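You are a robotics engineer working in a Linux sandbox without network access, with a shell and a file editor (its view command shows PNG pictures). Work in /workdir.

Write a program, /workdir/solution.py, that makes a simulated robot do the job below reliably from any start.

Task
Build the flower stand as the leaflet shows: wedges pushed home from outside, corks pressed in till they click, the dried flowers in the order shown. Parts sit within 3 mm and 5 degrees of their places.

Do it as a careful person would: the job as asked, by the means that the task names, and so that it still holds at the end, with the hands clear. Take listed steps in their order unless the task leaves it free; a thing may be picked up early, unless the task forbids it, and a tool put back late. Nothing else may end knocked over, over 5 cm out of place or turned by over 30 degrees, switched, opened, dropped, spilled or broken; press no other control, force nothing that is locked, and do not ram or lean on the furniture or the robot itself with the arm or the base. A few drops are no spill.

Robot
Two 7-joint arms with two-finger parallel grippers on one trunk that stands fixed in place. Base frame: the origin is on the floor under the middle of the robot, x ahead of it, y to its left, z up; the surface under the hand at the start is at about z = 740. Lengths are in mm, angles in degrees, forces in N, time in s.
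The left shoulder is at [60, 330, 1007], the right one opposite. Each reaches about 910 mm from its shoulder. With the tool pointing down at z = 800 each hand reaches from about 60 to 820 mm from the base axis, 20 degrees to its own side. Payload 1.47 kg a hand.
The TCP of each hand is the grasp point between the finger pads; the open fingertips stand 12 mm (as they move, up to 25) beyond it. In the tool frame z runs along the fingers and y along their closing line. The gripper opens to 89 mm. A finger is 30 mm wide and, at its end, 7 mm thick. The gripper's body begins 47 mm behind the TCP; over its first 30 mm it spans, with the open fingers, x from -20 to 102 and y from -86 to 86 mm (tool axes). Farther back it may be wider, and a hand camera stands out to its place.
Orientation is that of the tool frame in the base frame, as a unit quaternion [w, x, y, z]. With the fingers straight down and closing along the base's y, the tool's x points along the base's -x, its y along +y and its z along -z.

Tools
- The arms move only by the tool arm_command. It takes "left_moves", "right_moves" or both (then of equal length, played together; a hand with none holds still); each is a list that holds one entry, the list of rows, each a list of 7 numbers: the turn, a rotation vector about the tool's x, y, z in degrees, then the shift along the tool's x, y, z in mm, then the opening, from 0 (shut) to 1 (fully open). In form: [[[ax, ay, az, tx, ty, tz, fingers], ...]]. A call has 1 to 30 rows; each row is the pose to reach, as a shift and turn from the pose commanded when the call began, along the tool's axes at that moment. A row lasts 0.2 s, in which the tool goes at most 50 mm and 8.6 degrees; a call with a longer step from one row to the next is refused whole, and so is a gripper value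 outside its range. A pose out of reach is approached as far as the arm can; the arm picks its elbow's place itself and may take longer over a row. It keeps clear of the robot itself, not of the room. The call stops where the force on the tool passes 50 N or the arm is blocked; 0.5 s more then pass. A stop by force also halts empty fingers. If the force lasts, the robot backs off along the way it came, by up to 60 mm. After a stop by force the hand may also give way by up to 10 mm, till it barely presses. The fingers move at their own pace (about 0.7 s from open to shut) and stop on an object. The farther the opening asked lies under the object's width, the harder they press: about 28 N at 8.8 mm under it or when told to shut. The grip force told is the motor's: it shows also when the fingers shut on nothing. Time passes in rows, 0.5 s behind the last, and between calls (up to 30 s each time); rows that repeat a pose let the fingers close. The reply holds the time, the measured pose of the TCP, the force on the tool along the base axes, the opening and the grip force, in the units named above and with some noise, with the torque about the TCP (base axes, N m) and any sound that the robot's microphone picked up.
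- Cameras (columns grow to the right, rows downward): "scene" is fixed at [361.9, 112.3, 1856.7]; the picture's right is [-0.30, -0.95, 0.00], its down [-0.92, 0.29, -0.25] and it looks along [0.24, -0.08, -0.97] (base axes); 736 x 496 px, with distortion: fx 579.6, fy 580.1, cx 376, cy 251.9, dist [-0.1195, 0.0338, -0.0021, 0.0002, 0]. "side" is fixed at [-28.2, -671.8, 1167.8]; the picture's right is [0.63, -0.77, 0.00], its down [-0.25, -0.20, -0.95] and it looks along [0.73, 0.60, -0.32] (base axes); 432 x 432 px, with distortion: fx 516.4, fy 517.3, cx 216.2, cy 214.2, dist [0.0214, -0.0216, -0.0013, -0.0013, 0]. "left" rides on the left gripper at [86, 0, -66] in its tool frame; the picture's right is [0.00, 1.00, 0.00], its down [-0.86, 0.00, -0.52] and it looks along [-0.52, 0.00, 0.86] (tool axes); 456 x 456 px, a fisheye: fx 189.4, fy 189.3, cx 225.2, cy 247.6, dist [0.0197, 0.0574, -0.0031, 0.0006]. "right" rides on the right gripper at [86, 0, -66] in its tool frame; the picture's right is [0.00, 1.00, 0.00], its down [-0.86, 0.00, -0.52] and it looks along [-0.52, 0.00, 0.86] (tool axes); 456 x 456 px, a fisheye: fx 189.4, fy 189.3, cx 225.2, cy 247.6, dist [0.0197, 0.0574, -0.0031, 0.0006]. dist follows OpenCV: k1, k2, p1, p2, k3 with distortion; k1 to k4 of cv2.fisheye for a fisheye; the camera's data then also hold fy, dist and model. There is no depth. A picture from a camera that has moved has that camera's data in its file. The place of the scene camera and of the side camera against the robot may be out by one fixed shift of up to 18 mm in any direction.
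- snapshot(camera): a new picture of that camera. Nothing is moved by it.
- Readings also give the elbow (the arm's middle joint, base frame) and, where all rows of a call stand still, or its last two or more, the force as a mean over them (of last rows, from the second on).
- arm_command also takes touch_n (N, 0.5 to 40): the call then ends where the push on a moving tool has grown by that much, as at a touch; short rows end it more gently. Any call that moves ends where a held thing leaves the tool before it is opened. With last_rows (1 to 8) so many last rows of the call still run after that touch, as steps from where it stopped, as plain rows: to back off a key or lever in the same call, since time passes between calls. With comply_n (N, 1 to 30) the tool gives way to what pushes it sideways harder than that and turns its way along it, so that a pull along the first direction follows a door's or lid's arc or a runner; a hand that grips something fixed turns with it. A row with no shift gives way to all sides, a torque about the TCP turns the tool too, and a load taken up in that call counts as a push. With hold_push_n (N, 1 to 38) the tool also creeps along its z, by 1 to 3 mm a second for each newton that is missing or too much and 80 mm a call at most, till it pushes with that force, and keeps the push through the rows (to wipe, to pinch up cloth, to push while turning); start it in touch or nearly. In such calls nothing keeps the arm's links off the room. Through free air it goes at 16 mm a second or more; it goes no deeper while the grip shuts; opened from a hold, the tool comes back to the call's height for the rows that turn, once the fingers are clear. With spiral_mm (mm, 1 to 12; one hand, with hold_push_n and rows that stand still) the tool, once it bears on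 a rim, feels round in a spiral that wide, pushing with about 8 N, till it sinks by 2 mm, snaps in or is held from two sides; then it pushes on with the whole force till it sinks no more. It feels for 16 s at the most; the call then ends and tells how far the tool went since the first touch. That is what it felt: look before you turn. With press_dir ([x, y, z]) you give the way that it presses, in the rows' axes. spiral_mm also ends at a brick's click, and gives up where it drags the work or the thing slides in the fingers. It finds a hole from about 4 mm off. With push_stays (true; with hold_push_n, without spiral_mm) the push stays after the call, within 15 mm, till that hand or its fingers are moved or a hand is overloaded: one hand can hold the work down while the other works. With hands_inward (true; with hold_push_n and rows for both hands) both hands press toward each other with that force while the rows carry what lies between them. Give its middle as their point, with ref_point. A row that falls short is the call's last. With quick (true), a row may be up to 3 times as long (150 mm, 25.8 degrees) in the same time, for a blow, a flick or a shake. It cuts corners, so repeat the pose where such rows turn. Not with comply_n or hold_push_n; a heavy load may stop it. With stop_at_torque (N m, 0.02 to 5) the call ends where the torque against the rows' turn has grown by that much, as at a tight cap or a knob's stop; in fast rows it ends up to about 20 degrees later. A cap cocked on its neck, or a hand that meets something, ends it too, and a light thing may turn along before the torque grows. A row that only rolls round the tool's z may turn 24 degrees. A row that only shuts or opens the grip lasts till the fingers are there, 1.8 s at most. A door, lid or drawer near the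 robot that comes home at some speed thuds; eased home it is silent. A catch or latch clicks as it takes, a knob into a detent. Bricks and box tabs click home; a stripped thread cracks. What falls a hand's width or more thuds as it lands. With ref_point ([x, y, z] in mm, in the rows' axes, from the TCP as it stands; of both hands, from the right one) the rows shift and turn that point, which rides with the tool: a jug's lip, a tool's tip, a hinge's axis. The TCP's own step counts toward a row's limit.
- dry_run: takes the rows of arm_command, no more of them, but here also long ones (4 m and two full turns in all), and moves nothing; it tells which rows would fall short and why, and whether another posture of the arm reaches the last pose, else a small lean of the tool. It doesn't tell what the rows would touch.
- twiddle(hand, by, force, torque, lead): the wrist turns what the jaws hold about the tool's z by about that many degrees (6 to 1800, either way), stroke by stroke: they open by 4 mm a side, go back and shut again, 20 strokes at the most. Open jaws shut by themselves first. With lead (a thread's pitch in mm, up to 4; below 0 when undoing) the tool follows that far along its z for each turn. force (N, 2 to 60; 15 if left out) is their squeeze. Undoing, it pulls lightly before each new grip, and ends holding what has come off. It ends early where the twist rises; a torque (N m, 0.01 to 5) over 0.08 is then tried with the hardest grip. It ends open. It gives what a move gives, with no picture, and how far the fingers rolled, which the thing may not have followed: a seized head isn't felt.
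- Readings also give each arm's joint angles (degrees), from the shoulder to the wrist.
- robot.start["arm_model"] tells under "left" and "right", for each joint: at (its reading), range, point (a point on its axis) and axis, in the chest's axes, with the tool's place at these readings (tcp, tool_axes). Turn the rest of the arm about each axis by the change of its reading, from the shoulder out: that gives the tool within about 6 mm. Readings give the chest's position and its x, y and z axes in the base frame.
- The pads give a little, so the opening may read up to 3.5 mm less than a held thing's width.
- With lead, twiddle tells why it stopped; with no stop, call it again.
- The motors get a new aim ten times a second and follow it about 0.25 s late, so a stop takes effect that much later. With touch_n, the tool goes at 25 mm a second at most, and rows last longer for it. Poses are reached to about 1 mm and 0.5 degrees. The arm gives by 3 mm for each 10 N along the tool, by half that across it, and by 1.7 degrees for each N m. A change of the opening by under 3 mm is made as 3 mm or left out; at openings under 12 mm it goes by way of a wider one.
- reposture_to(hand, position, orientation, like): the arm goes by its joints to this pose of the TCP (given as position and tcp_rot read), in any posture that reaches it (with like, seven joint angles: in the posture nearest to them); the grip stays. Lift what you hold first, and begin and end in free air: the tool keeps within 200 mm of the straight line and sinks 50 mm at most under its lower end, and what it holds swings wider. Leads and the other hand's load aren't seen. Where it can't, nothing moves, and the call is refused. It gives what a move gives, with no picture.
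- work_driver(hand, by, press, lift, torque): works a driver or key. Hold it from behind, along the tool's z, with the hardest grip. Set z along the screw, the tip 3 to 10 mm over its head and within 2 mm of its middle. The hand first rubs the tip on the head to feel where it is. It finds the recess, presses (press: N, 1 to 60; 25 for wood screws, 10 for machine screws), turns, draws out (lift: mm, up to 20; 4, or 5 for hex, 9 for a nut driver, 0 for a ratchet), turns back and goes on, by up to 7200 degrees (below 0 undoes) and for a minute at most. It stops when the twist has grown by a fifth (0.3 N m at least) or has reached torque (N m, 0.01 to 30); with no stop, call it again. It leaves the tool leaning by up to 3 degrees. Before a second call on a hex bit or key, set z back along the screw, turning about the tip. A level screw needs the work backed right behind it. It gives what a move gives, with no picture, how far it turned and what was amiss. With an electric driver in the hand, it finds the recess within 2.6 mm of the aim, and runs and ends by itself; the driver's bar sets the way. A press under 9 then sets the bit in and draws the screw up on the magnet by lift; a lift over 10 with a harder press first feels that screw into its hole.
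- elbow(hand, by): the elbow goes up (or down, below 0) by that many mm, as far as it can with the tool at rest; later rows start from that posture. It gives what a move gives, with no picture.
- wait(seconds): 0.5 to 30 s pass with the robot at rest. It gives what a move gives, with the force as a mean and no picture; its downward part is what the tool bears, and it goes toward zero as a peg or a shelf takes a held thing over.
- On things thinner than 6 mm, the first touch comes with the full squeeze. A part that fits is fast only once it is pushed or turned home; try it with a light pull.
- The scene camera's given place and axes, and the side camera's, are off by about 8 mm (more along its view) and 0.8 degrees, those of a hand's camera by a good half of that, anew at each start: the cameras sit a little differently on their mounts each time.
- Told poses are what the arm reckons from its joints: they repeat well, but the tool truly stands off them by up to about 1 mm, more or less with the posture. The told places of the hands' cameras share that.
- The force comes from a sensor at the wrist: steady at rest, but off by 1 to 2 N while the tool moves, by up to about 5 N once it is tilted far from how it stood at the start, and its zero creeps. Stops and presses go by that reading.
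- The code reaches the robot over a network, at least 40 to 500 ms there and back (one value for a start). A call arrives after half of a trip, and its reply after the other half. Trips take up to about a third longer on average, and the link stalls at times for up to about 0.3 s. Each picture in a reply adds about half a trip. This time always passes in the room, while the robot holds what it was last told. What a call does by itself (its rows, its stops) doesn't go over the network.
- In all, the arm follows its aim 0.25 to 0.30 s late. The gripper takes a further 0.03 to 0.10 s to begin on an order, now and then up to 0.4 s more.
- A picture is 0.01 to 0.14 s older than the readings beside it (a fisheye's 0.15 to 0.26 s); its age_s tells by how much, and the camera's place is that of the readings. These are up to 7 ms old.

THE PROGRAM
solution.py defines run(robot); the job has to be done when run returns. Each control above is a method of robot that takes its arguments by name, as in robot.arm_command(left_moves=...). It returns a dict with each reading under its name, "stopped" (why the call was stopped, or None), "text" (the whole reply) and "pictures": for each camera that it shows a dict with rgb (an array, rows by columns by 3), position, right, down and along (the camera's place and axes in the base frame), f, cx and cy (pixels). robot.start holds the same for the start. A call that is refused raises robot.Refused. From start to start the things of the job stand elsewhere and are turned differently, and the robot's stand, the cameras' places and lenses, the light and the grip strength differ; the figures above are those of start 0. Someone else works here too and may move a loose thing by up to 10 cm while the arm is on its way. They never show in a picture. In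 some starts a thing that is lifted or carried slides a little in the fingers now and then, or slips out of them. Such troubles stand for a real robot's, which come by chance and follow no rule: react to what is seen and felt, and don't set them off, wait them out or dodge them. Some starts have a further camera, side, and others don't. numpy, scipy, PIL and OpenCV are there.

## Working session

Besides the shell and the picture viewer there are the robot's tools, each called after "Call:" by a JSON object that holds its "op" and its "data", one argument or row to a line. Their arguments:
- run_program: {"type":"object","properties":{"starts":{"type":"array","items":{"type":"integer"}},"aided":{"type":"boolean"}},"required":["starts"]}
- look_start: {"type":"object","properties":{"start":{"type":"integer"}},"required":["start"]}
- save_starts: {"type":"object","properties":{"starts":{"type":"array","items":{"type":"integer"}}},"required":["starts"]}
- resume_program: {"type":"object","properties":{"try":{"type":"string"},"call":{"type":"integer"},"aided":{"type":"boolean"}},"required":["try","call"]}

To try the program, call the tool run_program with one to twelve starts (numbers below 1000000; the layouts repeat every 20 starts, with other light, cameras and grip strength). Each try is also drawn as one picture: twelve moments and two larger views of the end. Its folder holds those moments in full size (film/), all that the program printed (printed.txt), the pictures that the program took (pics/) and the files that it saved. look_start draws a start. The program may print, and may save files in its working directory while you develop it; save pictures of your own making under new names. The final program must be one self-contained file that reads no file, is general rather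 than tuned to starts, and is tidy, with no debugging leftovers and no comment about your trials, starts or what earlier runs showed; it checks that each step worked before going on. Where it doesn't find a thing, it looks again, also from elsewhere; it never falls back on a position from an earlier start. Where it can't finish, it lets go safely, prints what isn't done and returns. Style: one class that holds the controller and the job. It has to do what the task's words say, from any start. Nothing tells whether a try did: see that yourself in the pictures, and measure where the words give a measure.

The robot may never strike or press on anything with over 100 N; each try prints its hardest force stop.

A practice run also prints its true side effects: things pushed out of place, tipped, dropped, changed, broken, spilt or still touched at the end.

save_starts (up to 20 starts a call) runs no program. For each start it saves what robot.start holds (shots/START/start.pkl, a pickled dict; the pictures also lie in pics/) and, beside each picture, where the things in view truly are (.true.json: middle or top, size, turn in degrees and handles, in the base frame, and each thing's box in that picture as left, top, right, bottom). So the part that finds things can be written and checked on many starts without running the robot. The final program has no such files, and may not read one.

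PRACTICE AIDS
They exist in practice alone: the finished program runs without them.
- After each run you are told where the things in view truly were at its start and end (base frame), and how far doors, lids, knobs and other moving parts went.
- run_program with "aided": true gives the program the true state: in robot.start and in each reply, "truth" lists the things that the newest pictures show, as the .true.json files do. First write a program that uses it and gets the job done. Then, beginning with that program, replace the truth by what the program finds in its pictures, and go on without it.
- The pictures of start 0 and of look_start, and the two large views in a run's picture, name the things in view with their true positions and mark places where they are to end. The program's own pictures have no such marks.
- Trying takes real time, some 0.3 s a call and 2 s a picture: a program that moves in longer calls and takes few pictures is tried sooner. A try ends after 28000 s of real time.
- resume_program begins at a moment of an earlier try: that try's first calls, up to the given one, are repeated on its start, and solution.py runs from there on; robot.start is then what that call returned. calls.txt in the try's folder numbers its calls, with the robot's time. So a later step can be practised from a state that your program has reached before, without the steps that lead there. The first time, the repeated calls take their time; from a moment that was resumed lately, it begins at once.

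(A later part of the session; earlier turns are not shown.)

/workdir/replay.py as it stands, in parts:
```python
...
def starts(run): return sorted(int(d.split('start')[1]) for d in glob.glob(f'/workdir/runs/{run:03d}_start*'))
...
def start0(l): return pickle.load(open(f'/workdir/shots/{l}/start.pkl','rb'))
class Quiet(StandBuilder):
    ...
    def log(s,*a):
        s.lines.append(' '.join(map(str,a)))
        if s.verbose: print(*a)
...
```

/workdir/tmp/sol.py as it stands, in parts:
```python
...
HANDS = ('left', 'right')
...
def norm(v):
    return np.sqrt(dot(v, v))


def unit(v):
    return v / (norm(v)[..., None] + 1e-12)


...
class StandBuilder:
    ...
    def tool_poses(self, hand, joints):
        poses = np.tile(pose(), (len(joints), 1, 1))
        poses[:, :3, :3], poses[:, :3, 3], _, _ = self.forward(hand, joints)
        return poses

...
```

Call:
{"op": "run_program", "data": {
  "starts": [21,23,27,29,34,35,36,38,42,44,50,51],
  "aided": true
}}

```text
start 21: the program ran to its end; ended at 1097 s after 458 calls; force stops 0; side effects: none; picture: runs/009_start21/film.png
truly, at the start (base frame, mm): stand plinth middle [657.0, 78.0, 751.0], turned 172.0 degrees; slate sign middle [500.0, -220.0, 763.0], turned -90.0 degrees; stepped post middle [520.0, 154.0, 748.0], turned -27.0 degrees; stepped post middle [578.0, 269.0, 802.0], turned 123.0 degrees; dark rail middle [560.0, 452.0, 761.0], turned 7.0 degrees; pale rail middle [569.0, 367.0, 761.0], turned 7.0 degrees; wedge middle [594.0, -178.0, 758.0], turned -75.0 degrees; wedge middle [631.0, -357.0, 750.0], turned 36.0 degrees; glass tube middle [657.0, -85.0, 786.0], turned -173.0 degrees; glass tube middle [555.0, -409.0, 752.0], turned 177.0 degrees; glass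 tube middle [635.0, -248.0, 794.0], turned -90.0 degrees; glass tube middle [458.0, -177.0, 786.0], turned 74.0 degrees; lavender stem middle [702.0, -246.0, 830.0], turned -90.0 degrees; billy button stem middle [701.0, -134.0, 819.0], turned -90.0 degrees; globe amaranth stem middle [701.0, -302.0, 820.0], turned -90.0 degrees; bunny tail stem middle [701.0, -190.0, 826.0], turned -90.0 degrees
truly, at the end (base frame, mm): stand plinth middle [531.0, 58.0, 751.0], turned -68.0 degrees; slate sign middle [500.0, -220.0, 763.0], turned -90.0 degrees; stepped post middle [587.0, -31.0, 800.0], turned 112.0 degrees; stepped post middle [508.0, 161.0, 800.0], turned 112.0 degrees; dark rail middle [548.0, 64.0, 787.0], turned -68.0 degrees; pale rail middle [547.0, 65.0, 825.0], turned -68.0 degrees; wedge middle [506.0, 165.0, 840.0], turned 112.0 degrees; wedge middle [589.0, -36.0, 840.0], turned -67.0 degrees; glass tube middle [557.0, 44.0, 808.0], turned -161.0 degrees; glass tube middle [573.0, 4.0, 808.0], turned -97.0 degrees; glass tube middle [523.0, 126.0, 808.0], turned -76.0 degrees; glass tube middle [539.0, 85.0, 808.0], turned 91.0 degrees; lavender stem middle [681.0, 80.0, 744.0], turned 27.0 degrees; billy button stem middle [701.0, -135.0, 819.0], turned -90.0 degrees; globe amaranth stem middle [701.0, -303.0, 820.0], turned -90.0 degrees; bunny tail stem middle [702.0, -191.0, 826.0], turned -90.0 degrees
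Not done: lavender, billy button, globe amaranth, bunny tail, sign (debug time limit).
t 1096.4 setbacks 11

start 23: the program ran to its end; ended at 558 s after 232 calls; force stops 0; side effects: none; picture: runs/009_start23/film.png
truly, at the start (base frame, mm): stand plinth middle [622.0, -47.0, 751.0], turned -3.0 degrees; slate sign middle [500.0, -370.0, 763.0], turned -90.0 degrees; stepped post middle [628.0, 161.0, 802.0], turned 160.0 degrees; stepped post middle [528.0, 67.0, 794.0], turned 131.0 degrees; dark rail middle [581.0, 312.0, 761.0], turned 7.0 degrees; pale rail middle [592.0, 228.0, 761.0], turned 7.0 degrees; wedge middle [453.0, -269.0, 745.0], turned 59.0 degrees; wedge middle [466.0, -316.0, 757.0], turned 162.0 degrees; glass tube middle [698.0, -237.0, 786.0], turned -180.0 degrees; glass tube middle [521.0, -288.0, 794.0], turned 121.0 degrees; glass tube middle [535.0, -348.0, 794.0], turned 146.0 degrees; glass tube middle [660.0, -489.0, 794.0], turned 26.0 degrees; lavender stem middle [702.0, -396.0, 830.0], turned -90.0 degrees; billy button stem middle [701.0, -284.0, 819.0], turned -90.0 degrees; globe amaranth stem middle [701.0, -452.0, 820.0], turned -90.0 degrees; bunny tail stem middle [702.0, -340.0, 826.0], turned -90.0 degrees
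truly, at the end (base frame, mm): stand plinth middle [499.0, -52.0, 751.0], turned -75.0 degrees; slate sign middle [500.0, -370.0, 763.0], turned -90.0 degrees; stepped post middle [489.0, 53.0, 800.0], turned 105.0 degrees; stepped post middle [545.0, -147.0, 800.0], turned 105.0 degrees; dark rail middle [517.0, -47.0, 787.0], turned -74.0 degrees; pale rail middle [517.0, -47.0, 825.0], turned -74.0 degrees; wedge middle [514.0, -198.0, 743.0], turned 12.0 degrees; wedge middle [488.0, 57.0, 840.0], turned 105.0 degrees; glass tube middle [698.0, -237.0, 786.0], turned -180.0 degrees; glass tube middle [521.0, -288.0, 794.0], turned 121.0 degrees; glass tube middle [535.0, -348.0, 794.0], turned 146.0 degrees; glass tube middle [660.0, -489.0, 794.0], turned 26.0 degrees; lavender stem middle [702.0, -396.0, 830.0], turned -90.0 degrees; billy button stem middle [701.0, -284.0, 819.0], turned -90.0 degrees; globe amaranth stem middle [701.0, -452.0, 820.0], turned -90.0 degrees; bunny tail stem middle [702.0, -340.0, 826.0], turned -90.0 degrees
Not done: wedge, tube, cork, lavender, billy button, globe amaranth, bunny tail, sign (debug time limit).
t 557.5 setbacks 11

start 27: the program ran to its end; ended at 205 s after 94 calls; force stops 0; side effects: none; picture: runs/009_start27/film.png
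truly, at the start (base frame, mm): stand plinth middle [678.0, 122.0, 751.0], turned 38.0 degrees; slate sign middle [493.0, -167.0, 763.0], turned -86.0 degrees; stepped post middle [596.0, 316.0, 802.0], turned 9.0 degrees; stepped post middle [813.0, 334.0, 748.0], turned 14.0 degrees; dark rail middle [608.0, 491.0, 761.0], turned -3.0 degrees; pale rail middle [604.0, 406.0, 761.0], turned -3.0 degrees; wedge middle [516.0, -141.0, 758.0], turned 83.0 degrees; wedge middle [523.0, -286.0, 758.0], turned 81.0 degrees; glass tube middle [598.0, -230.0, 794.0], turned -81.0 degrees; glass tube middle [493.0, 18.0, 753.0], turned -1.0 degrees; glass tube middle [745.0, -220.0, 786.0], turned 142.0 degrees; glass tube middle [461.0, -95.0, 794.0], turned 166.0 degrees; lavender stem middle [696.0, -180.0, 830.0], turned -86.0 degrees; billy button stem middle [688.0, -69.0, 819.0], turned -86.0 degrees; globe amaranth stem middle [699.0, -236.0, 820.0], turned -86.0 degrees; bunny tail stem middle [692.0, -125.0, 826.0], turned -86.0 degrees
truly, at the end (base frame, mm): stand plinth middle [543.0, 115.0, 751.0], turned -42.0 degrees; slate sign middle [493.0, -167.0, 763.0], turned -86.0 degrees; stepped post middle [632.0, 58.0, 800.0], turned -42.0 degrees; stepped post middle [709.0, 91.0, 794.0], turned -90.0 degrees; dark rail middle [608.0, 491.0, 761.0], turned -3.0 degrees; pale rail middle [604.0, 406.0, 761.0], turned -3.0 degrees; wedge middle [516.0, -141.0, 758.0], turned 83.0 degrees; wedge middle [523.0, -286.0, 758.0], turned 81.0 degrees; glass tube middle [598.0, -230.0, 794.0], turned -81.0 degrees; glass tube middle [493.0, 18.0, 753.0], turned -1.0 degrees; glass tube middle [745.0, -220.0, 786.0], turned 142.0 degrees; glass tube middle [461.0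, -95.0, 794.0], turned 166.0 degrees; lavender stem middle [696.0, -180.0, 830.0], turned -86.0 degrees; billy button stem middle [688.0, -69.0, 819.0], turned -86.0 degrees; globe amaranth stem middle [699.0, -236.0, 820.0], turned -86.0 degrees; bunny tail stem middle [692.0, -125.0, 826.0], turned -86.0 degrees
Not done: post, dark rail, pale rail, wedge, tube, cork, lavender, billy button, globe amaranth, bunny tail, sign (debug time limit).
t 205.0 setbacks 11

start 29: the program ran to its end; ended at 1493 s after 576 calls; force stops 0; side effects: none; picture: runs/009_start29/film.png
truly, at the start (base frame, mm): stand plinth middle [561.0, 39.0, 751.0], turned 108.0 degrees; slate sign middle [500.0, -270.0, 763.0], turned -90.0 degrees; stepped post middle [723.0, 205.0, 794.0], turned 5.0 degrees; stepped post middle [590.0, 218.0, 802.0], turned -93.0 degrees; dark rail middle [555.0, 405.0, 761.0], turned 3.0 degrees; pale rail middle [559.0, 320.0, 761.0], turned 3.0 degrees; wedge middle [673.0, -300.0, 758.0], turned 89.0 degrees; wedge middle [455.0, -391.0, 743.0], turned 109.0 degrees; glass tube middle [482.0, -101.0, 753.0], turned 13.0 degrees; glass tube middle [699.0, -104.0, 753.0], turned -15.0 degrees; glass tube middle [596.0, -178.0, 794.0], turned 92.0 degrees; glass tube middle [659.0, -404.0, 786.0], turned -18.0 degrees; lavender stem middle [702.0, -296.0, 830.0], turned -90.0 degrees; billy button stem middle [701.0, -184.0, 819.0], turned -90.0 degrees; globe amaranth stem middle [701.0, -352.0, 820.0], turned -90.0 degrees; bunny tail stem middle [702.0, -240.0, 826.0], turned -90.0 degrees
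truly, at the end (base frame, mm): stand plinth middle [550.0, 25.0, 751.0], turned -63.0 degrees; slate sign middle [516.0, 8.0, 767.0], turned -63.0 degrees; stepped post middle [614.0, -59.0, 800.0], turned 117.0 degrees; stepped post middle [518.0, 126.0, 800.0], turned -63.0 degrees; dark rail middle [566.0, 34.0, 787.0], turned -63.0 degrees; pale rail middle [566.0, 33.0, 825.0], turned -63.0 degrees; wedge middle [516.0, 129.0, 840.0], turned 117.0 degrees; wedge middle [616.0, -62.0, 840.0], turned -62.0 degrees; glass tube middle [596.0, -25.0, 808.0], turned -112.0 degrees; glass tube middle [536.0, 92.0, 808.0], turned -3.0 degrees; glass tube middle [556.0, 53.0, 808.0], turned 92.0 degrees; glass tube middle [575.0, 14.0, 808.0], turned 55.0 degrees; lavender stem middle [536.0, 92.0, 848.0], turned -139.0 degrees; billy button stem middle [556.0, 53.0, 837.0], turned -49.0 degrees; globe amaranth stem middle [576.0, 14.0, 838.0], turned 180.0 degrees; bunny tail stem middle [596.0, -25.0, 844.0], turned 17.0 degrees
Not done: the last check (debug time limit).
t 1493.3 setbacks 9

start 34: the program ran to its end; ended at 898 s after 371 calls; force stops 0; side effects: none; picture: runs/009_start34/film.png
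truly, at the start (base frame, mm): stand plinth middle [612.0, 89.0, 751.0], turned 87.0 degrees; slate sign middle [500.0, -220.0, 763.0], turned -90.0 degrees; stepped post middle [539.0, 336.0, 802.0], turned 81.0 degrees; stepped post middle [691.0, 190.0, 748.0], turned 135.0 degrees; dark rail middle [591.0, 470.0, 761.0], turned -7.0 degrees; pale rail middle [581.0, 386.0, 761.0], turned -7.0 degrees; wedge middle [459.0, -284.0, 755.0], turned 29.0 degrees; wedge middle [466.0, -354.0, 750.0], turned 143.0 degrees; glass tube middle [599.0, -185.0, 794.0], turned 132.0 degrees; glass tube middle [532.0, -181.0, 794.0], turned -96.0 degrees; glass tube middle [560.0, -354.0, 786.0], turned -40.0 degrees; glass tube middle [635.0, -304.0, 794.0], turned -90.0 degrees; lavender stem middle [702.0, -246.0, 830.0], turned -90.0 degrees; billy button stem middle [701.0, -134.0, 819.0], turned -90.0 degrees; globe amaranth stem middle [701.0, -302.0, 820.0], turned -90.0 degrees; bunny tail stem middle [701.0, -190.0, 826.0], turned -90.0 degrees
truly, at the end (base frame, mm): stand plinth middle [532.0, 69.0, 751.0], turned -53.0 degrees; slate sign middle [500.0, -220.0, 763.0], turned -90.0 degrees; stepped post middle [609.0, -2.0, 800.0], turned -53.0 degrees; stepped post middle [483.0, 163.0, 800.0], turned -53.0 degrees; dark rail middle [547.0, 80.0, 787.0], turned -53.0 degrees; pale rail middle [546.0, 80.0, 825.0], turned -53.0 degrees; wedge middle [612.0, -6.0, 840.0], turned -53.0 degrees; wedge middle [480.0, 167.0, 840.0], turned 127.0 degrees; glass tube middle [560.0, 63.0, 808.0], turned 119.0 degrees; glass tube middle [507.0, 133.0, 808.0], turned -145.0 degrees; glass tube middle [533.0, 98.0, 808.0], turned 0.0 degrees; glass tube middle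 [587.0, 28.0, 808.0], turned -88.0 degrees; lavender stem middle [723.0, 96.0, 744.0], turned 25.0 degrees; billy button stem middle [701.0, -134.0, 819.0], turned -90.0 degrees; globe amaranth stem middle [701.0, -302.0, 820.0], turned -90.0 degrees; bunny tail stem middle [702.0, -190.0, 826.0], turned -90.0 degrees
Not done: lavender, billy button, globe amaranth, bunny tail, sign (debug time limit).
t 897.3 setbacks 11

start 35: the program ran to its end; ended at 332 s after 134 calls; force stops 0; side effects: none; picture: runs/009_start35/film.png
truly, at the start (base frame, mm): stand plinth middle [624.0, 178.0, 751.0], turned 160.0 degrees; slate sign middle [500.0, -170.0, 763.0], turned -90.0 degrees; stepped post middle [488.0, 341.0, 802.0], turned 167.0 degrees; stepped post middle [714.0, 334.0, 802.0], turned 143.0 degrees; dark rail middle [589.0, 502.0, 761.0], turned 2.0 degrees; pale rail middle [592.0, 417.0, 761.0], turned 2.0 degrees; wedge middle [614.0, -30.0, 743.0], turned 26.0 degrees; wedge middle [460.0, -282.0, 743.0], turned 90.0 degrees; glass tube middle [457.0, -227.0, 786.0], turned -161.0 degrees; glass tube middle [589.0, -353.0, 753.0], turned -4.0 degrees; glass tube middle [457.0, -175.0, 786.0], turned 146.0 degrees; glass tube middle [704.0, -303.0, 786.0], turned -84.0 degrees; lavender stem middle [702.0, -196.0, 830.0], turned -90.0 degrees; billy button stem middle [701.0, -84.0, 819.0], turned -90.0 degrees; globe amaranth stem middle [701.0, -252.0, 820.0], turned -90.0 degrees; bunny tail stem middle [701.0, -140.0, 826.0], turned -90.0 degrees
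truly, at the end (base frame, mm): stand plinth middle [526.0, 98.0, 751.0], turned -56.0 degrees; slate sign middle [501.0, -170.0, 763.0], turned -90.0 degrees; stepped post middle [599.0, 21.0, 800.0], turned -55.0 degrees; stepped post middle [482.0, 194.0, 800.0], turned 124.0 degrees; dark rail middle [541.0, 107.0, 787.0], turned -56.0 degrees; pale rail middle [541.0, 107.0, 825.0], turned -56.0 degrees; wedge middle [614.0, -30.0, 743.0], turned 26.0 degrees; wedge middle [458.0, 52.0, 743.0], turned 88.0 degrees; glass tube middle [457.0, -227.0, 786.0], turned -161.0 degrees; glass tube middle [589.0, -353.0, 753.0], turned -4.0 degrees; glass tube middle [457.0, -175.0, 786.0], turned 146.0 degrees; glass tube middle [704.0, -303.0, 786.0], turned -84.0 degrees; lavender stem middle [703.0, -196.0, 830.0], turned -90.0 degrees; billy button stem middle [702.0, -84.0, 819.0], turned -90.0 degrees; globe amaranth stem middle [703.0, -252.0, 820.0], turned -90.0 degrees; bunny tail stem middle [702.0, -140.0, 826.0], turned -90.0 degrees
CRASH ion.py", line 1175, in search
    thing = self.best_fit(kind, seeds[near], chosen, [*known, *found])
  File "solution.py", line 1154, in best_fit
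    and norm(seeds - thing.last).min() < model.span]
             ~~~~~~^~~~~~~~~~~~
TypeError: unsupported operand type(s) for -: 'float' and 'NoneType'

t 331.9 setbacks 1

start 36: the program ran to its end; ended at 1041 s after 446 calls; force stops 0; side effects: none; picture: runs/009_start36/film.png
truly, at the start (base frame, mm): stand plinth middle [574.0, -19.0, 751.0], turned -160.0 degrees; slate sign middle [500.0, -270.0, 763.0], turned -90.0 degrees; stepped post middle [594.0, 216.0, 802.0], turned 108.0 degrees; stepped post middle [715.0, 197.0, 802.0], turned 74.0 degrees; dark rail middle [651.0, 384.0, 761.0], turned -15.0 degrees; pale rail middle [630.0, 302.0, 761.0], turned -15.0 degrees; wedge middle [461.0, -198.0, 755.0], turned -144.0 degrees; wedge middle [456.0, -173.0, 747.0], turned -31.0 degrees; glass tube middle [723.0, -402.0, 786.0], turned -152.0 degrees; glass tube middle [550.0, -454.0, 753.0], turned -179.0 degrees; glass tube middle [690.0, -441.0, 753.0], turned -179.0 degrees; glass tube middle [743.0, -317.0, 786.0], turned -169.0 degrees; lavender stem middle [702.0, -297.0, 830.0], turned -90.0 degrees; billy button stem middle [702.0, -185.0, 819.0], turned -90.0 degrees; globe amaranth stem middle [702.0, -353.0, 820.0], turned -90.0 degrees; bunny tail stem middle [702.0, -241.0, 826.0], turned -90.0 degrees
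truly, at the end (base frame, mm): stand plinth middle [535.0, 37.0, 751.0], turned -63.0 degrees; slate sign middle [501.0, 19.0, 767.0], turned -63.0 degrees; stepped post middle [598.0, -48.0, 800.0], turned -63.0 degrees; stepped post middle [503.0, 137.0, 800.0], turned 117.0 degrees; dark rail middle [551.0, 44.0, 787.0], turned -63.0 degrees; pale rail middle [551.0, 44.0, 825.0], turned -63.0 degrees; wedge middle [502.0, 140.0, 840.0], turned 117.0 degrees; wedge middle [600.0, -52.0, 840.0], turned -62.0 degrees; glass tube middle [561.0, 25.0, 808.0], turned -147.0 degrees; glass tube middle [581.0, -14.0, 808.0], turned -171.0 degrees; glass tube middle [541.0, 63.0, 808.0], turned -60.0 degrees; glass tube middle [521.0, 102.0, 808.0], turned 126.0 degrees; lavender stem middle [520.0, 103.0, 848.0], turned -83.0 degrees; billy button stem middle [541.0, 63.0, 837.0], turned -49.0 degrees; globe amaranth stem middle [561.0, 25.0, 838.0], turned -69.0 degrees; bunny tail stem middle [581.0, -14.0, 844.0], turned -53.0 degrees
The flower stand is built.
t 1041.3 setbacks 1

start 38: the program ran to its end; ended at 230 s after 104 calls; force stops 0; side effects: none; picture: runs/009_start38/film.png
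truly, at the start (base frame, mm): stand plinth middle [712.0, 25.0, 751.0], turned 115.0 degrees; slate sign middle [500.0, -270.0, 763.0], turned -90.0 degrees; stepped post middle [462.0, 223.0, 802.0], turned 81.0 degrees; stepped post middle [811.0, 228.0, 758.0], turned -86.0 degrees; dark rail middle [578.0, 396.0, 761.0], turned -1.0 degrees; pale rail middle [576.0, 311.0, 761.0], turned -1.0 degrees; wedge middle [494.0, -132.0, 754.0], turned -79.0 degrees; wedge middle [454.0, -325.0, 754.0], turned 21.0 degrees; glass tube middle [598.0, -198.0, 794.0], turned -127.0 degrees; glass tube middle [522.0, -190.0, 794.0], turned -64.0 degrees; glass tube middle [635.0, -298.0, 794.0], turned -90.0 degrees; glass tube middle [497.0, -453.0, 753.0], turned 0.0 degrees; lavender stem middle [702.0, -296.0, 830.0], turned -90.0 degrees; billy button stem middle [701.0, -184.0, 819.0], turned -90.0 degrees; globe amaranth stem middle [701.0, -352.0, 820.0], turned -90.0 degrees; bunny tail stem middle [702.0, -240.0, 826.0], turned -90.0 degrees
truly, at the end (base frame, mm): stand plinth middle [543.0, 32.0, 751.0], turned -55.0 degrees; slate sign middle [500.0, -270.0, 763.0], turned -90.0 degrees; stepped post middle [617.0, -44.0, 800.0], turned 124.0 degrees; stepped post middle [742.0, 440.0, 758.0], turned 26.0 degrees; dark rail middle [578.0, 396.0, 761.0], turned -1.0 degrees; pale rail middle [576.0, 311.0, 761.0], turned -1.0 degrees; wedge middle [494.0, -132.0, 754.0], turned -79.0 degrees; wedge middle [454.0, -325.0, 754.0], turned 21.0 degrees; glass tube middle [598.0, -198.0, 794.0], turned -127.0 degrees; glass tube middle [522.0, -190.0, 794.0], turned -64.0 degrees; glass tube middle [635.0, -298.0, 794.0], turned -90.0 degrees; glass tube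 middle [497.0, -453.0, 753.0], turned 0.0 degrees; lavender stem middle [702.0, -296.0, 830.0], turned -90.0 degrees; billy button stem middle [701.0, -184.0, 819.0], turned -90.0 degrees; globe amaranth stem middle [701.0, -352.0, 820.0], turned -90.0 degrees; bunny tail stem middle [702.0, -240.0, 826.0], turned -90.0 degrees
Not done: post, dark rail, pale rail, wedge, tube, cork, lavender, billy button, globe amaranth, bunny tail, sign (debug time limit).
t 230.3 setbacks 11

start 42: the program ran to its end; ended at 616 s after 310 calls; force stops 0; side effects: none; picture: runs/009_start42/film.png
truly, at the start (base frame, mm): stand plinth middle [610.0, -82.0, 751.0], turned -173.0 degrees; slate sign middle [550.0, -320.0, 763.0], turned -90.0 degrees; stepped post middle [547.0, 112.0, 794.0], turned -162.0 degrees; stepped post middle [601.0, 184.0, 802.0], turned 82.0 degrees; dark rail middle [628.0, 370.0, 761.0], turned 0.0 degrees; pale rail middle [628.0, 285.0, 761.0], turned 0.0 degrees; wedge middle [505.0, -387.0, 750.0], turned 53.0 degrees; wedge middle [576.0, -374.0, 758.0], turned -99.0 degrees; glass tube middle [649.0, -241.0, 794.0], turned 57.0 degrees; glass tube middle [685.0, -292.0, 794.0], turned -90.0 degrees; glass tube middle [648.0, -359.0, 794.0], turned 124.0 degrees; glass tube middle [675.0, -455.0, 786.0], turned 91.0 degrees; lavender stem middle [752.0, -346.0, 830.0], turned -90.0 degrees; billy button stem middle [751.0, -234.0, 819.0], turned -90.0 degrees; globe amaranth stem middle [751.0, -402.0, 820.0], turned -90.0 degrees; bunny tail stem middle [752.0, -290.0, 826.0], turned -90.0 degrees
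truly, at the end (base frame, mm): stand plinth middle [574.0, -23.0, 751.0], turned -77.0 degrees; slate sign middle [550.0, -320.0, 763.0], turned -90.0 degrees; stepped post middle [616.0, -120.0, 800.0], turned -77.0 degrees; stepped post middle [567.0, 82.0, 800.0], turned 103.0 degrees; dark rail middle [592.0, -18.0, 787.0], turned -76.0 degrees; pale rail middle [591.0, -19.0, 825.0], turned -77.0 degrees; wedge middle [567.0, 85.0, 840.0], turned 103.0 degrees; wedge middle [617.0, -125.0, 840.0], turned -77.0 degrees; glass tube middle [607.0, -82.0, 808.0], turned 106.0 degrees; glass tube middle [576.0, 46.0, 808.0], turned -28.0 degrees; glass tube middle [597.0, -40.0, 808.0], turned 170.0 degrees; glass tube middle [587.0, 3.0, 808.0], turned -137.0 degrees; lavender stem middle [669.0, 39.0, 744.0], turned -176.0 degrees; billy button stem middle [751.0, -234.0, 819.0], turned -90.0 degrees; globe amaranth stem middle [751.0, -403.0, 820.0], turned -90.0 degrees; bunny tail stem middle [752.0, -291.0, 826.0], turned -90.0 degrees
Not done: lavender, billy button, globe amaranth, bunny tail, sign (debug time limit).
t 616.0 setbacks 11

start 44: the program ran to its end; ended at 806 s after 373 calls; force stops 0; side effects: none; picture: runs/009_start44/film.png
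truly, at the start (base frame, mm): stand plinth middle [662.0, 113.0, 751.0], turned 70.0 degrees; slate sign middle [500.0, -170.0, 763.0], turned -90.0 degrees; stepped post middle [567.0, 317.0, 802.0], turned 175.0 degrees; stepped post middle [735.0, 326.0, 794.0], turned 7.0 degrees; dark rail middle [562.0, 481.0, 761.0], turned -2.0 degrees; pale rail middle [559.0, 396.0, 761.0], turned -2.0 degrees; wedge middle [452.0, -179.0, 754.0], turned -11.0 degrees; wedge middle [595.0, -299.0, 756.0], turned 77.0 degrees; glass tube middle [635.0, -86.0, 794.0], turned -90.0 degrees; glass tube middle [635.0, -142.0, 794.0], turned -90.0 degrees; glass tube middle [596.0, -215.0, 794.0], turned -173.0 degrees; glass tube middle [635.0, -254.0, 794.0], turned -90.0 degrees; lavender stem middle [701.0, -197.0, 830.0], turned -90.0 degrees; billy button stem middle [701.0, -85.0, 819.0], turned -90.0 degrees; globe amaranth stem middle [701.0, -253.0, 820.0], turned -90.0 degrees; bunny tail stem middle [701.0, -141.0, 826.0], turned -90.0 degrees
truly, at the end (base frame, mm): stand plinth middle [523.0, 99.0, 751.0], turned -59.0 degrees; slate sign middle [490.0, 78.0, 767.0], turned -59.0 degrees; stepped post middle [484.0, 196.0, 800.0], turned -59.0 degrees; stepped post middle [592.0, 19.0, 800.0], turned -59.0 degrees; dark rail middle [539.0, 107.0, 787.0], turned -59.0 degrees; pale rail middle [539.0, 107.0, 825.0], turned -59.0 degrees; wedge middle [595.0, 16.0, 840.0], turned -59.0 degrees; wedge middle [483.0, 200.0, 840.0], turned 121.0 degrees; glass tube middle [573.0, 51.0, 808.0], turned -108.0 degrees; glass tube middle [505.0, 164.0, 808.0], turned -22.0 degrees; glass tube middle [528.0, 127.0, 808.0], turned -110.0 degrees; glass tube middle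 [551.0, 89.0, 808.0], turned -98.0 degrees; lavender stem middle [504.0, 163.0, 848.0], turned -12.0 degrees; billy button stem middle [528.0, 126.0, 837.0], turned -27.0 degrees; globe amaranth stem middle [550.0, 89.0, 838.0], turned 7.0 degrees; bunny tail stem middle [574.0, 51.0, 844.0], turned -48.0 degrees
The flower stand is built.
t 806.0 setbacks 1

start 50: the program ran to its end; ended at 883 s after 436 calls; force stops 0; side effects: none; picture: runs/009_start50/film.png
truly, at the start (base frame, mm): stand plinth middle [681.0, 54.0, 751.0], turned 111.0 degrees; slate sign middle [550.0, -220.0, 763.0], turned -90.0 degrees; stepped post middle [536.0, 256.0, 802.0], turned -70.0 degrees; stepped post middle [614.0, 273.0, 802.0], turned -73.0 degrees; dark rail middle [621.0, 444.0, 761.0], turned -6.0 degrees; pale rail middle [612.0, 360.0, 761.0], turned -6.0 degrees; wedge middle [568.0, -157.0, 758.0], turned 63.0 degrees; wedge middle [711.0, -352.0, 750.0], turned -155.0 degrees; glass tube middle [522.0, -134.0, 794.0], turned -8.0 degrees; glass tube middle [685.0, -192.0, 794.0], turned -90.0 degrees; glass tube middle [685.0, -248.0, 794.0], turned -90.0 degrees; glass tube middle [791.0, -348.0, 786.0], turned 4.0 degrees; lavender stem middle [752.0, -246.0, 830.0], turned -90.0 degrees; billy button stem middle [751.0, -134.0, 819.0], turned -90.0 degrees; globe amaranth stem middle [751.0, -302.0, 820.0], turned -90.0 degrees; bunny tail stem middle [751.0, -190.0, 826.0], turned -90.0 degrees
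truly, at the end (base frame, mm): stand plinth middle [567.0, 44.0, 751.0], turned -56.0 degrees; slate sign middle [536.0, 23.0, 767.0], turned -55.0 degrees; stepped post middle [641.0, -32.0, 800.0], turned 124.0 degrees; stepped post middle [524.0, 140.0, 800.0], turned -56.0 degrees; dark rail middle [582.0, 54.0, 787.0], turned -56.0 degrees; pale rail middle [582.0, 55.0, 825.0], turned -56.0 degrees; wedge middle [643.0, -35.0, 840.0], turned -56.0 degrees; wedge middle [519.0, 147.0, 840.0], turned 124.0 degrees; glass tube middle [570.0, 72.0, 808.0], turned 13.0 degrees; glass tube middle [594.0, 37.0, 808.0], turned -87.0 degrees; glass tube middle [619.0, 0.0, 808.0], turned -87.0 degrees; glass tube middle [545.0, 108.0, 808.0], turned 61.0 degrees; lavender stem middle [544.0, 110.0, 848.0], turned -97.0 degrees; billy button stem middle [570.0, 72.0, 837.0], turned -30.0 degrees; globe amaranth stem middle [595.0, 36.0, 838.0], turned -75.0 degrees; bunny tail stem middle [619.0, 1.0, 844.0], turned -61.0 degrees
The flower stand is built.
t 882.6 setbacks 0

start 51: the program ran to its end; ended at 828 s after 372 calls; force stops 0; side effects: none; picture: runs/009_start51/film.png
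truly, at the start (base frame, mm): stand plinth middle [673.0, 58.0, 751.0], turned -161.0 degrees; slate sign middle [500.0, -220.0, 763.0], turned -90.0 degrees; stepped post middle [718.0, 206.0, 794.0], turned -122.0 degrees; stepped post middle [639.0, 270.0, 802.0], turned 147.0 degrees; dark rail middle [590.0, 455.0, 761.0], turned 7.0 degrees; pale rail middle [601.0, 371.0, 761.0], turned 7.0 degrees; wedge middle [458.0, -159.0, 755.0], turned 23.0 degrees; wedge middle [455.0, -317.0, 754.0], turned -32.0 degrees; glass tube middle [691.0, -51.0, 753.0], turned 178.0 degrees; glass tube middle [635.0, -192.0, 794.0], turned -90.0 degrees; glass tube middle [598.0, -292.0, 794.0], turned 93.0 degrees; glass tube middle [577.0, -352.0, 786.0], turned -80.0 degrees; lavender stem middle [701.0, -247.0, 830.0], turned -90.0 degrees; billy button stem middle [701.0, -135.0, 819.0], turned -90.0 degrees; globe amaranth stem middle [701.0, -303.0, 820.0], turned -90.0 degrees; bunny tail stem middle [701.0, -191.0, 826.0], turned -90.0 degrees
truly, at the end (base frame, mm): stand plinth middle [535.0, 55.0, 751.0], turned -52.0 degrees; slate sign middle [500.0, -220.0, 763.0], turned -90.0 degrees; stepped post middle [485.0, 148.0, 800.0], turned -52.0 degrees; stepped post middle [613.0, -16.0, 800.0], turned -52.0 degrees; dark rail middle [549.0, 66.0, 787.0], turned -52.0 degrees; pale rail middle [549.0, 66.0, 825.0], turned -52.0 degrees; wedge middle [615.0, -19.0, 840.0], turned -52.0 degrees; wedge middle [484.0, 151.0, 840.0], turned 128.0 degrees; glass tube middle [509.0, 118.0, 808.0], turned -125.0 degrees; glass tube middle [590.0, 14.0, 808.0], turned -7.0 degrees; glass tube middle [536.0, 84.0, 808.0], turned 79.0 degrees; glass tube middle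 [563.0, 49.0, 808.0], turned -34.0 degrees; lavender stem middle [597.0, 212.0, 744.0], turned -89.0 degrees; billy button stem middle [701.0, -135.0, 819.0], turned -90.0 degrees; globe amaranth stem middle [701.0, -303.0, 820.0], turned -90.0 degrees; bunny tail stem middle [701.0, -191.0, 826.0], turned -90.0 degrees
Not done: lavender, billy button, globe amaranth, bunny tail, sign (debug time limit).
t 827.7 setbacks 11
```

```bash
cd /workdir; for s in 21 23 27 29 34 35 36 38 42 44 50 51; do echo "== $s $(grep END runs/009_start$s/log.txt)"; grep "SETBACK" runs/009_start$s/log.txt | sed 's/SETBACK //; s/  */ /g' | cut -c1-110 | awk '{t=$1; $1=""; if($0==l){n++} else {if(l!="")print t0,l,"x"n; l=$0; n=1; t0=t}} END{if(l!="")print t0,l,"x"n}'; done
```

```text
== 21 1096.4 END cpu 81
443.9  the fingers missed the wedge x1
604.7  the fingers missed the tube x1
1045.8  it found no way there; nothing moved x1
1051.1  the stand is not to be made out x8
== 23  557.5 END cpu 64
401.7  it found no way there; nothing moved x9
508.7  the wedge is not in its seat x1
544.0  no way was found to move the wedge x1
== 27  205.0 END cpu 36
170.8  it found no way there; nothing moved x11
== 29 1493.3 END cpu 117
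490.7  it found no way there; nothing moved x7
1140.2  the lavender is not where it was x1
1380.0  the sign does not go in x1
== 34  897.3 END cpu 71
668.6  the cork does not go in x1
834.1  it found no way there; nothing moved x1
840.0  the stand is not to be made out x9
== 35  331.9 END cpu 30
311.1  the fingers missed the wedge x1
== 36 1041.3 END cpu 77
823.2  it found no way there; nothing moved x1
== 38  230.3 END cpu 23
186.3  the hand did not get there x11
== 42  616.0 END cpu 50
592.6  it found no way there; nothing moved x11
== 44  806.0 END cpu 59
651.3  it found no way there; nothing moved x1
== 50  882.6 END cpu 66
== 51  827.7 END cpu 66
649.1  no way was found to move the lavender x6
751.9  the lavender is not where it was x1
769.7  no way was found to move the lavender x4
```

View /workdir/runs/009_start50/film.png

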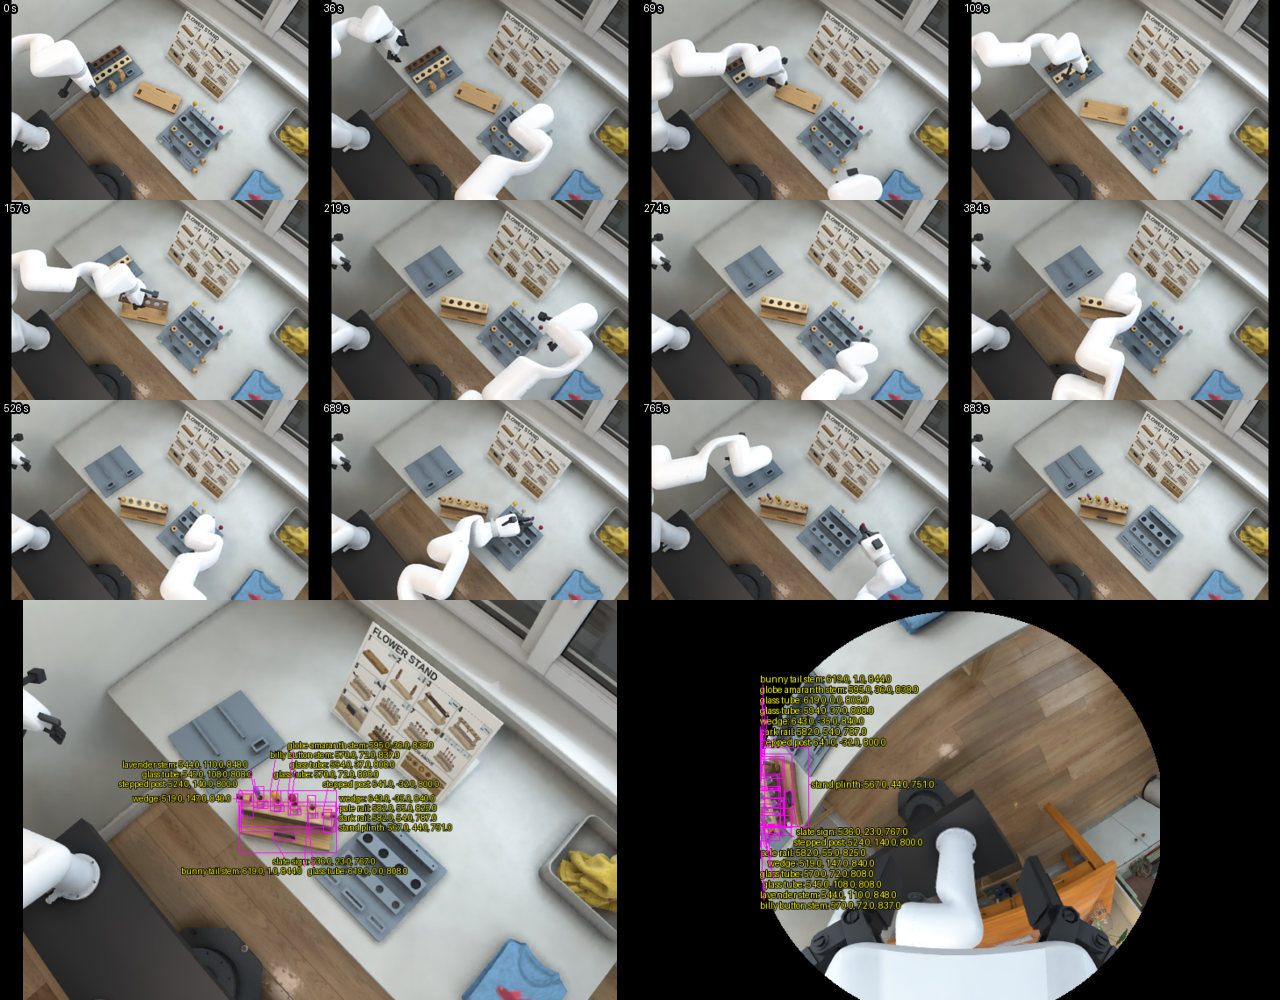

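```bash
cd /workdir; grep -c "no way there" runs/008_*/log.txt | tr '\n' ' '; echo; W=170; export W; ./lg.py 9 27 150 175 j | head -30; echo; ./lg.py 9 42 575 597 j | head -24; echo; ./lg.py 9 38 160 192 j | head -40; echo; grep -n -i "refus\|no way" runs/009_start27/calls.txt | head -3; sed -n 78,84p runs/009_start27/calls.txt | cut -c1-400
```

```text
runs/008_start120/log.txt:0 runs/008_start22/log.txt:0 runs/008_start24/log.txt:1 runs/008_start25/log.txt:1 runs/008_start26/log.txt:0 runs/008_start28/log.txt:0 runs/008_start30/log.txt:0 runs/008_start31/log.txt:0 runs/008_start32/log.txt:0 runs/008_start33/log.txt:0 runs/008_start37/log.txt:0 runs/008_start39/log.txt:0 
152 #69 l r22 [730.1 195.1 877.4] l5 J [16 60 -14 39 14 87 1] w 88.8
157 #70 l r22 [741.6 235.9 902.] l25 J [5 58 -14 43 36 87 72] w 88.8
#71Ll  k9 search post 320 181 [732.2 186.5 748.] fill 0.98 edges 0.65 True
 inspect post (732.2 186.5 748.0) y-91 t90L ERR[0.2 0.5 -0.0 y0 t-0]
 PLAN post left seat 0 cost 13.0 grasp 34 [732. 187. 748.]
161 #72 l r13 [709.6 114.8 823.2] l30 J [46 64 -38 56 5 70 96] w 29.5
#73Ll  k10 confirm post edges 0.78 fill 0.86 moved 0.2
 confirm post (732.4 186.7 748.0) y82 t90L ERR[0.4 0.7 0.0 y0 t-0]
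165 #74 l r13 t3 [719. 144.3 770.8] l30 J [44 67 -38 60 5 63 96] w 29.5
166 #75 l r1 [718.8 144.3 771.1] l30 J [44 67 -38 60 5 64 96] w 19.9
168 #76 l r5 [719.1 144. 816.8] l30 J [45 63 -38 59 4 67 94] w 19.9
171 #77 l r11 [688.4 152.6 1066.6] l30 J [40 52 -40 34 1 99 86] w 19.9
 SETBACK it found no way there; nothing moved
 PLAN post left seat 0 cost 12.3 grasp 56 [702. 195. 1043.]
 SETBACK it found no way there; nothing moved
 PLAN post left seat 0 cost 12.4 grasp 56 [702. 195. 1043.]
 SETBACK it found no way there; nothing moved
 PLAN post left seat 0 cost 12.9 grasp 56 [702. 195. 1043.]
 SETBACK it found no way there; nothing moved
 PLAN post left seat 0 cost 16.7 grasp 56 [702. 195. 1043.]
 SETBACK it found no way there; nothing moved
 PLAN post left seat 0 cost 13.5 grasp 56 [702. 195. 1043.]
 SETBACK it found no way there; nothing moved
 PLAN post left seat 0 cost 13.6 grasp 56 [702. 195. 1043.]
 SETBACK it found no way there; nothing moved
 PLAN post left seat 0 cost 14.8 grasp 56 [702. 195. 1043.]
 SETBACK it found no way there; nothing moved
 PLAN post left seat 0 cost 13.1 grasp 56 [702. 195. 1043.]
 SETBACK it found no way there; nothing moved
 PLAN post left seat 0 cost 14.0 grasp 56 [702. 195. 1043.]

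576 #285 r r7 [573.2 45.8 906.5] l12 J [27 30 7 88 7 55 -59] w 0.0
 pressed 38 True
 PLAN lavender right seat 0 cost 21.2 grasp 4 [753. -346. 890.]
578 #286 r r6 [573.4 45.4 1031.6] l12 J [27 27 8 73 6 74 -56] w 16.0
581 #287 r repost [682.6 -387.6 1051.7] l88 J [-49 12 32 121 116 55 -142] w 16.0
584 #288 r r9 [682.2 -387. 850.9] l89 J [-45 41 26 118 117 62 -168] w 16.0
#289Lr  k68 confirm lavender edges 0.66 fill 0.80 moved 0.4
 confirm lavender (751.9 -346.8 830.0) y-150 t2 ERR[-0.1 -0.8 -0.0 y0 t-0]
587 #290 r r13 t3 [734.8 -357.1 849.7] l88 J [-40 46 28 108 121 55 -167] w 16.0
588 #291 r r1 [734. -357.5 849.7] l88 J [-40 46 28 108 121 55 -167] w 2.9
590 #292 r r5 [734.3 -356.9 894.7] l88 J [-40 39 29 110 121 53 -163] w 2.9
593 #293 r r11 [734.2 -358.1 1144.9] l88 J [-43 12 34 107 112 43 -128] w 2.9
 SETBACK it found no way there; nothing moved
 PLAN lavender right seat 0 cost 10.4 grasp 6 [754. -346. 1185.]
 SETBACK it found no way there; nothing moved
 PLAN lavender right seat 0 cost 6.9 grasp 6 [754. -346. 1185.]
 SETBACK it found no way there; nothing moved
 PLAN lavender right seat 0 cost 12.1 grasp 6 [754. -346. 1185.]
 SETBACK it found no way there; nothing moved
 PLAN lavender right seat 0 cost 8.6 grasp 6 [754. -346. 1185.]
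 SETBACK it found no way there; nothing moved
 PLAN lavender right seat 0 cost 16.0 grasp 6 [754. -346. 1185.]
 SETBACK it found no way there; nothing moved
 PLAN lavender right seat 0 cost 7.4 grasp 6 [754. -346. 1185.]

162 #68 l r20 [704.4 408.6 909.9] l25 J [-10 25 7 100 -29 38 -123] w 88.8
#69Ll 168 #70 l r21 [726.4 452.2 917.2] l0 J [-9 48 -2 56 2 77 -51] w 88.8
#71Ll 173 #72 l r22 [721.4 459. 912.6] l15 J [-7 39 -12 73 23 64 27] w 88.8
178 #73 l r22 [703.7 471.9 909.6] l25 J [0 33 -23 88 43 55 98] w 88.8
#74Ll  k9 search post 190 190 [742.2 439.8 757.1] fill 1.00 edges 0.49 False
 inspect post (742.2 439.8 757.1) y-154 t99 ERR[0.2 -0.2 -0.9 y0 t-0]
 PLAN post left seat 0 cost 5.4 grasp 53 [742. 440. 757.]
181 #75 l r1 [703.7 472.4 934.8] l25 J [0 31 -24 87 41 57 100] w 25.6
186 #76 l repost [704.4 507.6 935.6] l54 J [-41 47 16 69 44 75 -110] w 25.6
 SETBACK the hand did not get there
 PLAN post left seat 0 cost 6.4 grasp 53 [742. 440. 757.]
188 #77 l r8 [707.8 507.4 930.5] l54 J [-41 47 16 69 44 75 -111] w 25.6 stopped in row 3 (left hand): the arm was blocked; the commanded pose is now the measured one
189 #78 l repost [708.8 508.1 922.4] l54 J [-41 48 16 69 44 74 -111] w 25.6 stopped (left hand): the arm was blocked; the commanded pose is now the measured one
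 SETBACK the hand did not get there
 PLAN post left seat 0 cost 9.1 grasp 53 [742. 440. 757.]
191 #79 l r7 [711. 508.3 917.6] l54 J [-41 49 16 68 43 74 -111] w 25.6 stopped in row 3 (left hand): the arm was blocked; the commanded pose is now the measured one
192 #80 l repost [706.1 507.4 913.9] l54 J [-42 48 16 70 44 74 -112] w 25.6
 SETBACK the hand did not get there
 PLAN post left seat 0 cost 15.8 grasp 53 [742. 440. 757.]

78 190.8 s reposture_to
79 193.6 s arm_command
80 195.6 s arm_command
81 198.0 s arm_command
82 201.7 s arm_command
83 205.0 s arm_command
```

```bash
cd /workdir; cat > tmp/rep.py <<'E'
from replay import *
rows=[]
for run in (8,9):
  for s in starts(run):
    b=Quiet(Record(start=start0(s%20))); J={}; last_t=0; prevline=''
    L=open(f'runs/{run:03d}_start{s}/log.txt').read().splitlines()
    for i,l in enumerate(L):
        m=re.match(r'\s*([\d.]+)\s+#(\d+) ([lr]) (\w+).*?J \[([^\]]*)\]',l)
        if not m: continue
        h=HANDS[m[3]=='r']; q=np.array(m[5].split(),float); t=float(m[1])
        if m[4]=='repost' and h in J:
            Q=np.linspace(J[h],q,30); P=b.tool_poses(h,Q)[:,:3,3]; d=unit(P[-1]-P[0]); u=np.clip((P-P[0])@d,0,norm(P[-1]-P[0])); dev=norm(P-P[0]-u[:,None]*d).max(); sink=min(P[0,2],P[-1,2])-P[:,2].min()
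            direct=re.match(r'\s*[\d.]+\s+#\d+ [lr] ',L[i-1]) is not None
            rows.append((run,s,int(m[2]),abs(q-J[h]).max(),dev,sink,t-last_t if direct else np.nan,'stopped' in l,abs(q-J[h]).round().astype(int)))
        J[h]=q; last_t=t
print(len(rows))
A=np.array([r[3:7] for r in rows])
print('dev>200',(A[:,1]>200).sum(),'sink>50',(A[:,2]>50).sum())
for r in sorted(rows,key=lambda r:-max(r[4]/200,r[5]/50))[:45]: print(r[0],r[1],r[2],'dq %.0f dev %.0f sink %.0f dt %.1f'%r[3:7],r[7],r[8])
print([ (r[0],r[1],r[2],round(r[4]),round(r[5])) for r in rows if r[7]])
ok=~np.isnan(A[:,3])
for lo in range(0,300,30):
    k=ok&(A[:,0]>=lo)&(A[:,0]<lo+30)
    if k.any(): print(lo,k.sum(),np.percentile(A[k,3],[0,25,50,75,100]).round(1))
E
./py tmp/rep.py
```

```text
350
dev>200 10 sink>50 5
8 120 236 dq 120 dev 368 sink 0 dt 3.8 False [120 109  33  61  49  74  79]
9 51 262 dq 94 dev 314 sink 0 dt 3.6 False [84 94 30 55 56 82 93]
9 27 78 dq 59 dev 77 sink 76 dt nan False [50 13 59 29 48 21  1]
9 29 138 dq 99 dev 296 sink 0 dt 3.3 False [98 90 30 60 60 63 99]
9 50 412 dq 66 dev 84 sink 69 dt 2.2 False [46 45 44 30 66 18 52]
9 44 290 dq 108 dev 275 sink 0 dt 3.8 False [108  93  27  70  62  39 102]
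9 36 355 dq 108 dev 268 sink 0 dt 4.2 False [108  89  27  67  62  40 100]
8 25 153 dq 123 dev 250 sink 0 dt 3.1 False [ 92 100   6  69  98   9 123]
9 36 200 dq 96 dev 76 sink 58 dt 2.9 False [96 15 17 40 76 18 45]
9 23 183 dq 159 dev 230 sink 0 dt 4.1 False [ 62 138  85  27 159  58  65]
9 36 410 dq 70 dev 70 sink 56 dt 2.4 False [41 56 38 43 70 31 51]
8 32 124 dq 129 dev 62 sink 56 dt 3.4 False [ 44  11  33  17  58   5 129]
9 36 144 dq 121 dev 221 sink 0 dt 3.6 False [ 79 120  60  42 121  38  38]
9 23 114 dq 138 dev 219 sink 0 dt 3.6 False [115  79  38  64  38  27 138]
9 44 110 dq 103 dev 206 sink 0 dt 3.0 False [103  83  25  85  16   4  48]
9 34 315 dq 95 dev 187 sink 0 dt 2.9 False [74 95 30 92 28 11 40]
8 32 193 dq 134 dev 187 sink 0 dt 3.4 False [134  77  17  20  80  14  34]
8 31 155 dq 92 dev 66 sink 46 dt 2.6 False [38 15  7  9 92 37 10]
9 29 440 dq 119 dev 180 sink 0 dt 3.6 False [ 96  82  17  57  79  12 119]
9 36 354 dq 121 dev 177 sink 0 dt 3.4 False [103  66   8  36  78   5 121]
9 21 304 dq 98 dev 174 sink 0 dt 3.0 False [28 98 28 92 22  2 52]
9 36 207 dq 97 dev 90 sink 43 dt 3.1 False [97  3 23 10 72  5 26]
8 25 112 dq 219 dev 122 sink 41 dt 5.0 False [ 59  47  55  33  89  18 219]
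8 37 57 dq 120 dev 73 sink 40 dt 3.4 False [ 27  39   3  43  33  68 120]
8 32 100 dq 67 dev 41 sink 39 dt 3.6 False [53 32 33 27 62 26 67]
9 21 410 dq 46 dev 43 sink 38 dt 2.5 False [46  9 24 29 43 12 39]
8 30 206 dq 131 dev 152 sink 0 dt 3.7 False [ 50  66  24   3  37  85 131]
8 31 120 dq 116 dev 149 sink 0 dt 3.2 False [ 12  70  40  97  26  43 116]
9 29 534 dq 105 dev 148 sink 1 dt 3.2 False [103  35   2   8  70  32 105]
8 25 102 dq 126 dev 148 sink 0 dt nan False [126  62  19   5  87  15  32]
8 24 84 dq 82 dev 147 sink 0 dt 2.6 False [50 82 28 56 16 22 13]
9 29 482 dq 99 dev 49 sink 37 dt 3.8 False [60  2 24 26 74  0 99]
9 36 376 dq 119 dev 147 sink 9 dt 3.3 False [119  83  30  56  50  10 117]
9 21 262 dq 95 dev 74 sink 36 dt 3.0 False [95 24 20 30 76  8 35]
9 35 54 dq 88 dev 144 sink 0 dt 2.7 False [53 88 34 86 21  3 85]
9 50 263 dq 74 dev 49 sink 36 dt 2.3 False [44 11  4 31 74  6 74]
8 24 178 dq 81 dev 138 sink 0 dt nan False [46 81 31 57 18 20 79]
9 36 190 dq 91 dev 68 sink 34 dt 2.9 False [91  8  8  6 79  8 44]
8 25 183 dq 127 dev 132 sink 0 dt 3.3 False [ 69  54  10   5  38  80 127]
8 32 265 dq 124 dev 131 sink 0 dt 3.3 False [124  58   8   8  89  11  23]
9 34 338 dq 132 dev 127 sink 21 dt 3.7 False [ 75  56  69  44  81  32 132]
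9 21 427 dq 98 dev 122 sink 31 dt 2.8 False [60 27 61  4 64 65 98]
9 29 310 dq 59 dev 81 sink 31 dt 3.1 False [34 20 29  0 59 49 35]
9 29 475 dq 119 dev 48 sink 31 dt 3.5 False [ 63  17  15  52  87   2 119]
8 39 51 dq 64 dev 125 sink 0 dt 2.9 False [29 64 49 25 16 32 37]
[(8, 25, 101, 47, 21), (9, 38, 78, 0, 0), (9, 38, 83, 0, 0), (9, 38, 90, 0, 0), (9, 38, 93, 0, 0), (9, 38, 96, 0, 0), (9, 38, 99, 0, 0)]
0 27 [0.9 1.1 1.3 1.5 1.8]
30 60 [1.4 1.8 2.  2.1 3.1]
60 67 [2.  2.2 2.4 2.6 3.6]
90 54 [2.6 2.9 3.  3.3 4.2]
120 22 [3.1 3.4 3.6 3.7 4. ]
150 8 [3.9 4.1 4.2 4.5 4.7]
180 1 [4.9 4.9 4.9 4.9 4.9]
210 6 [5.  5.1 5.1 5.1 5.2]
270 1 [6.2 6.2 6.2 6.2 6.2]
```

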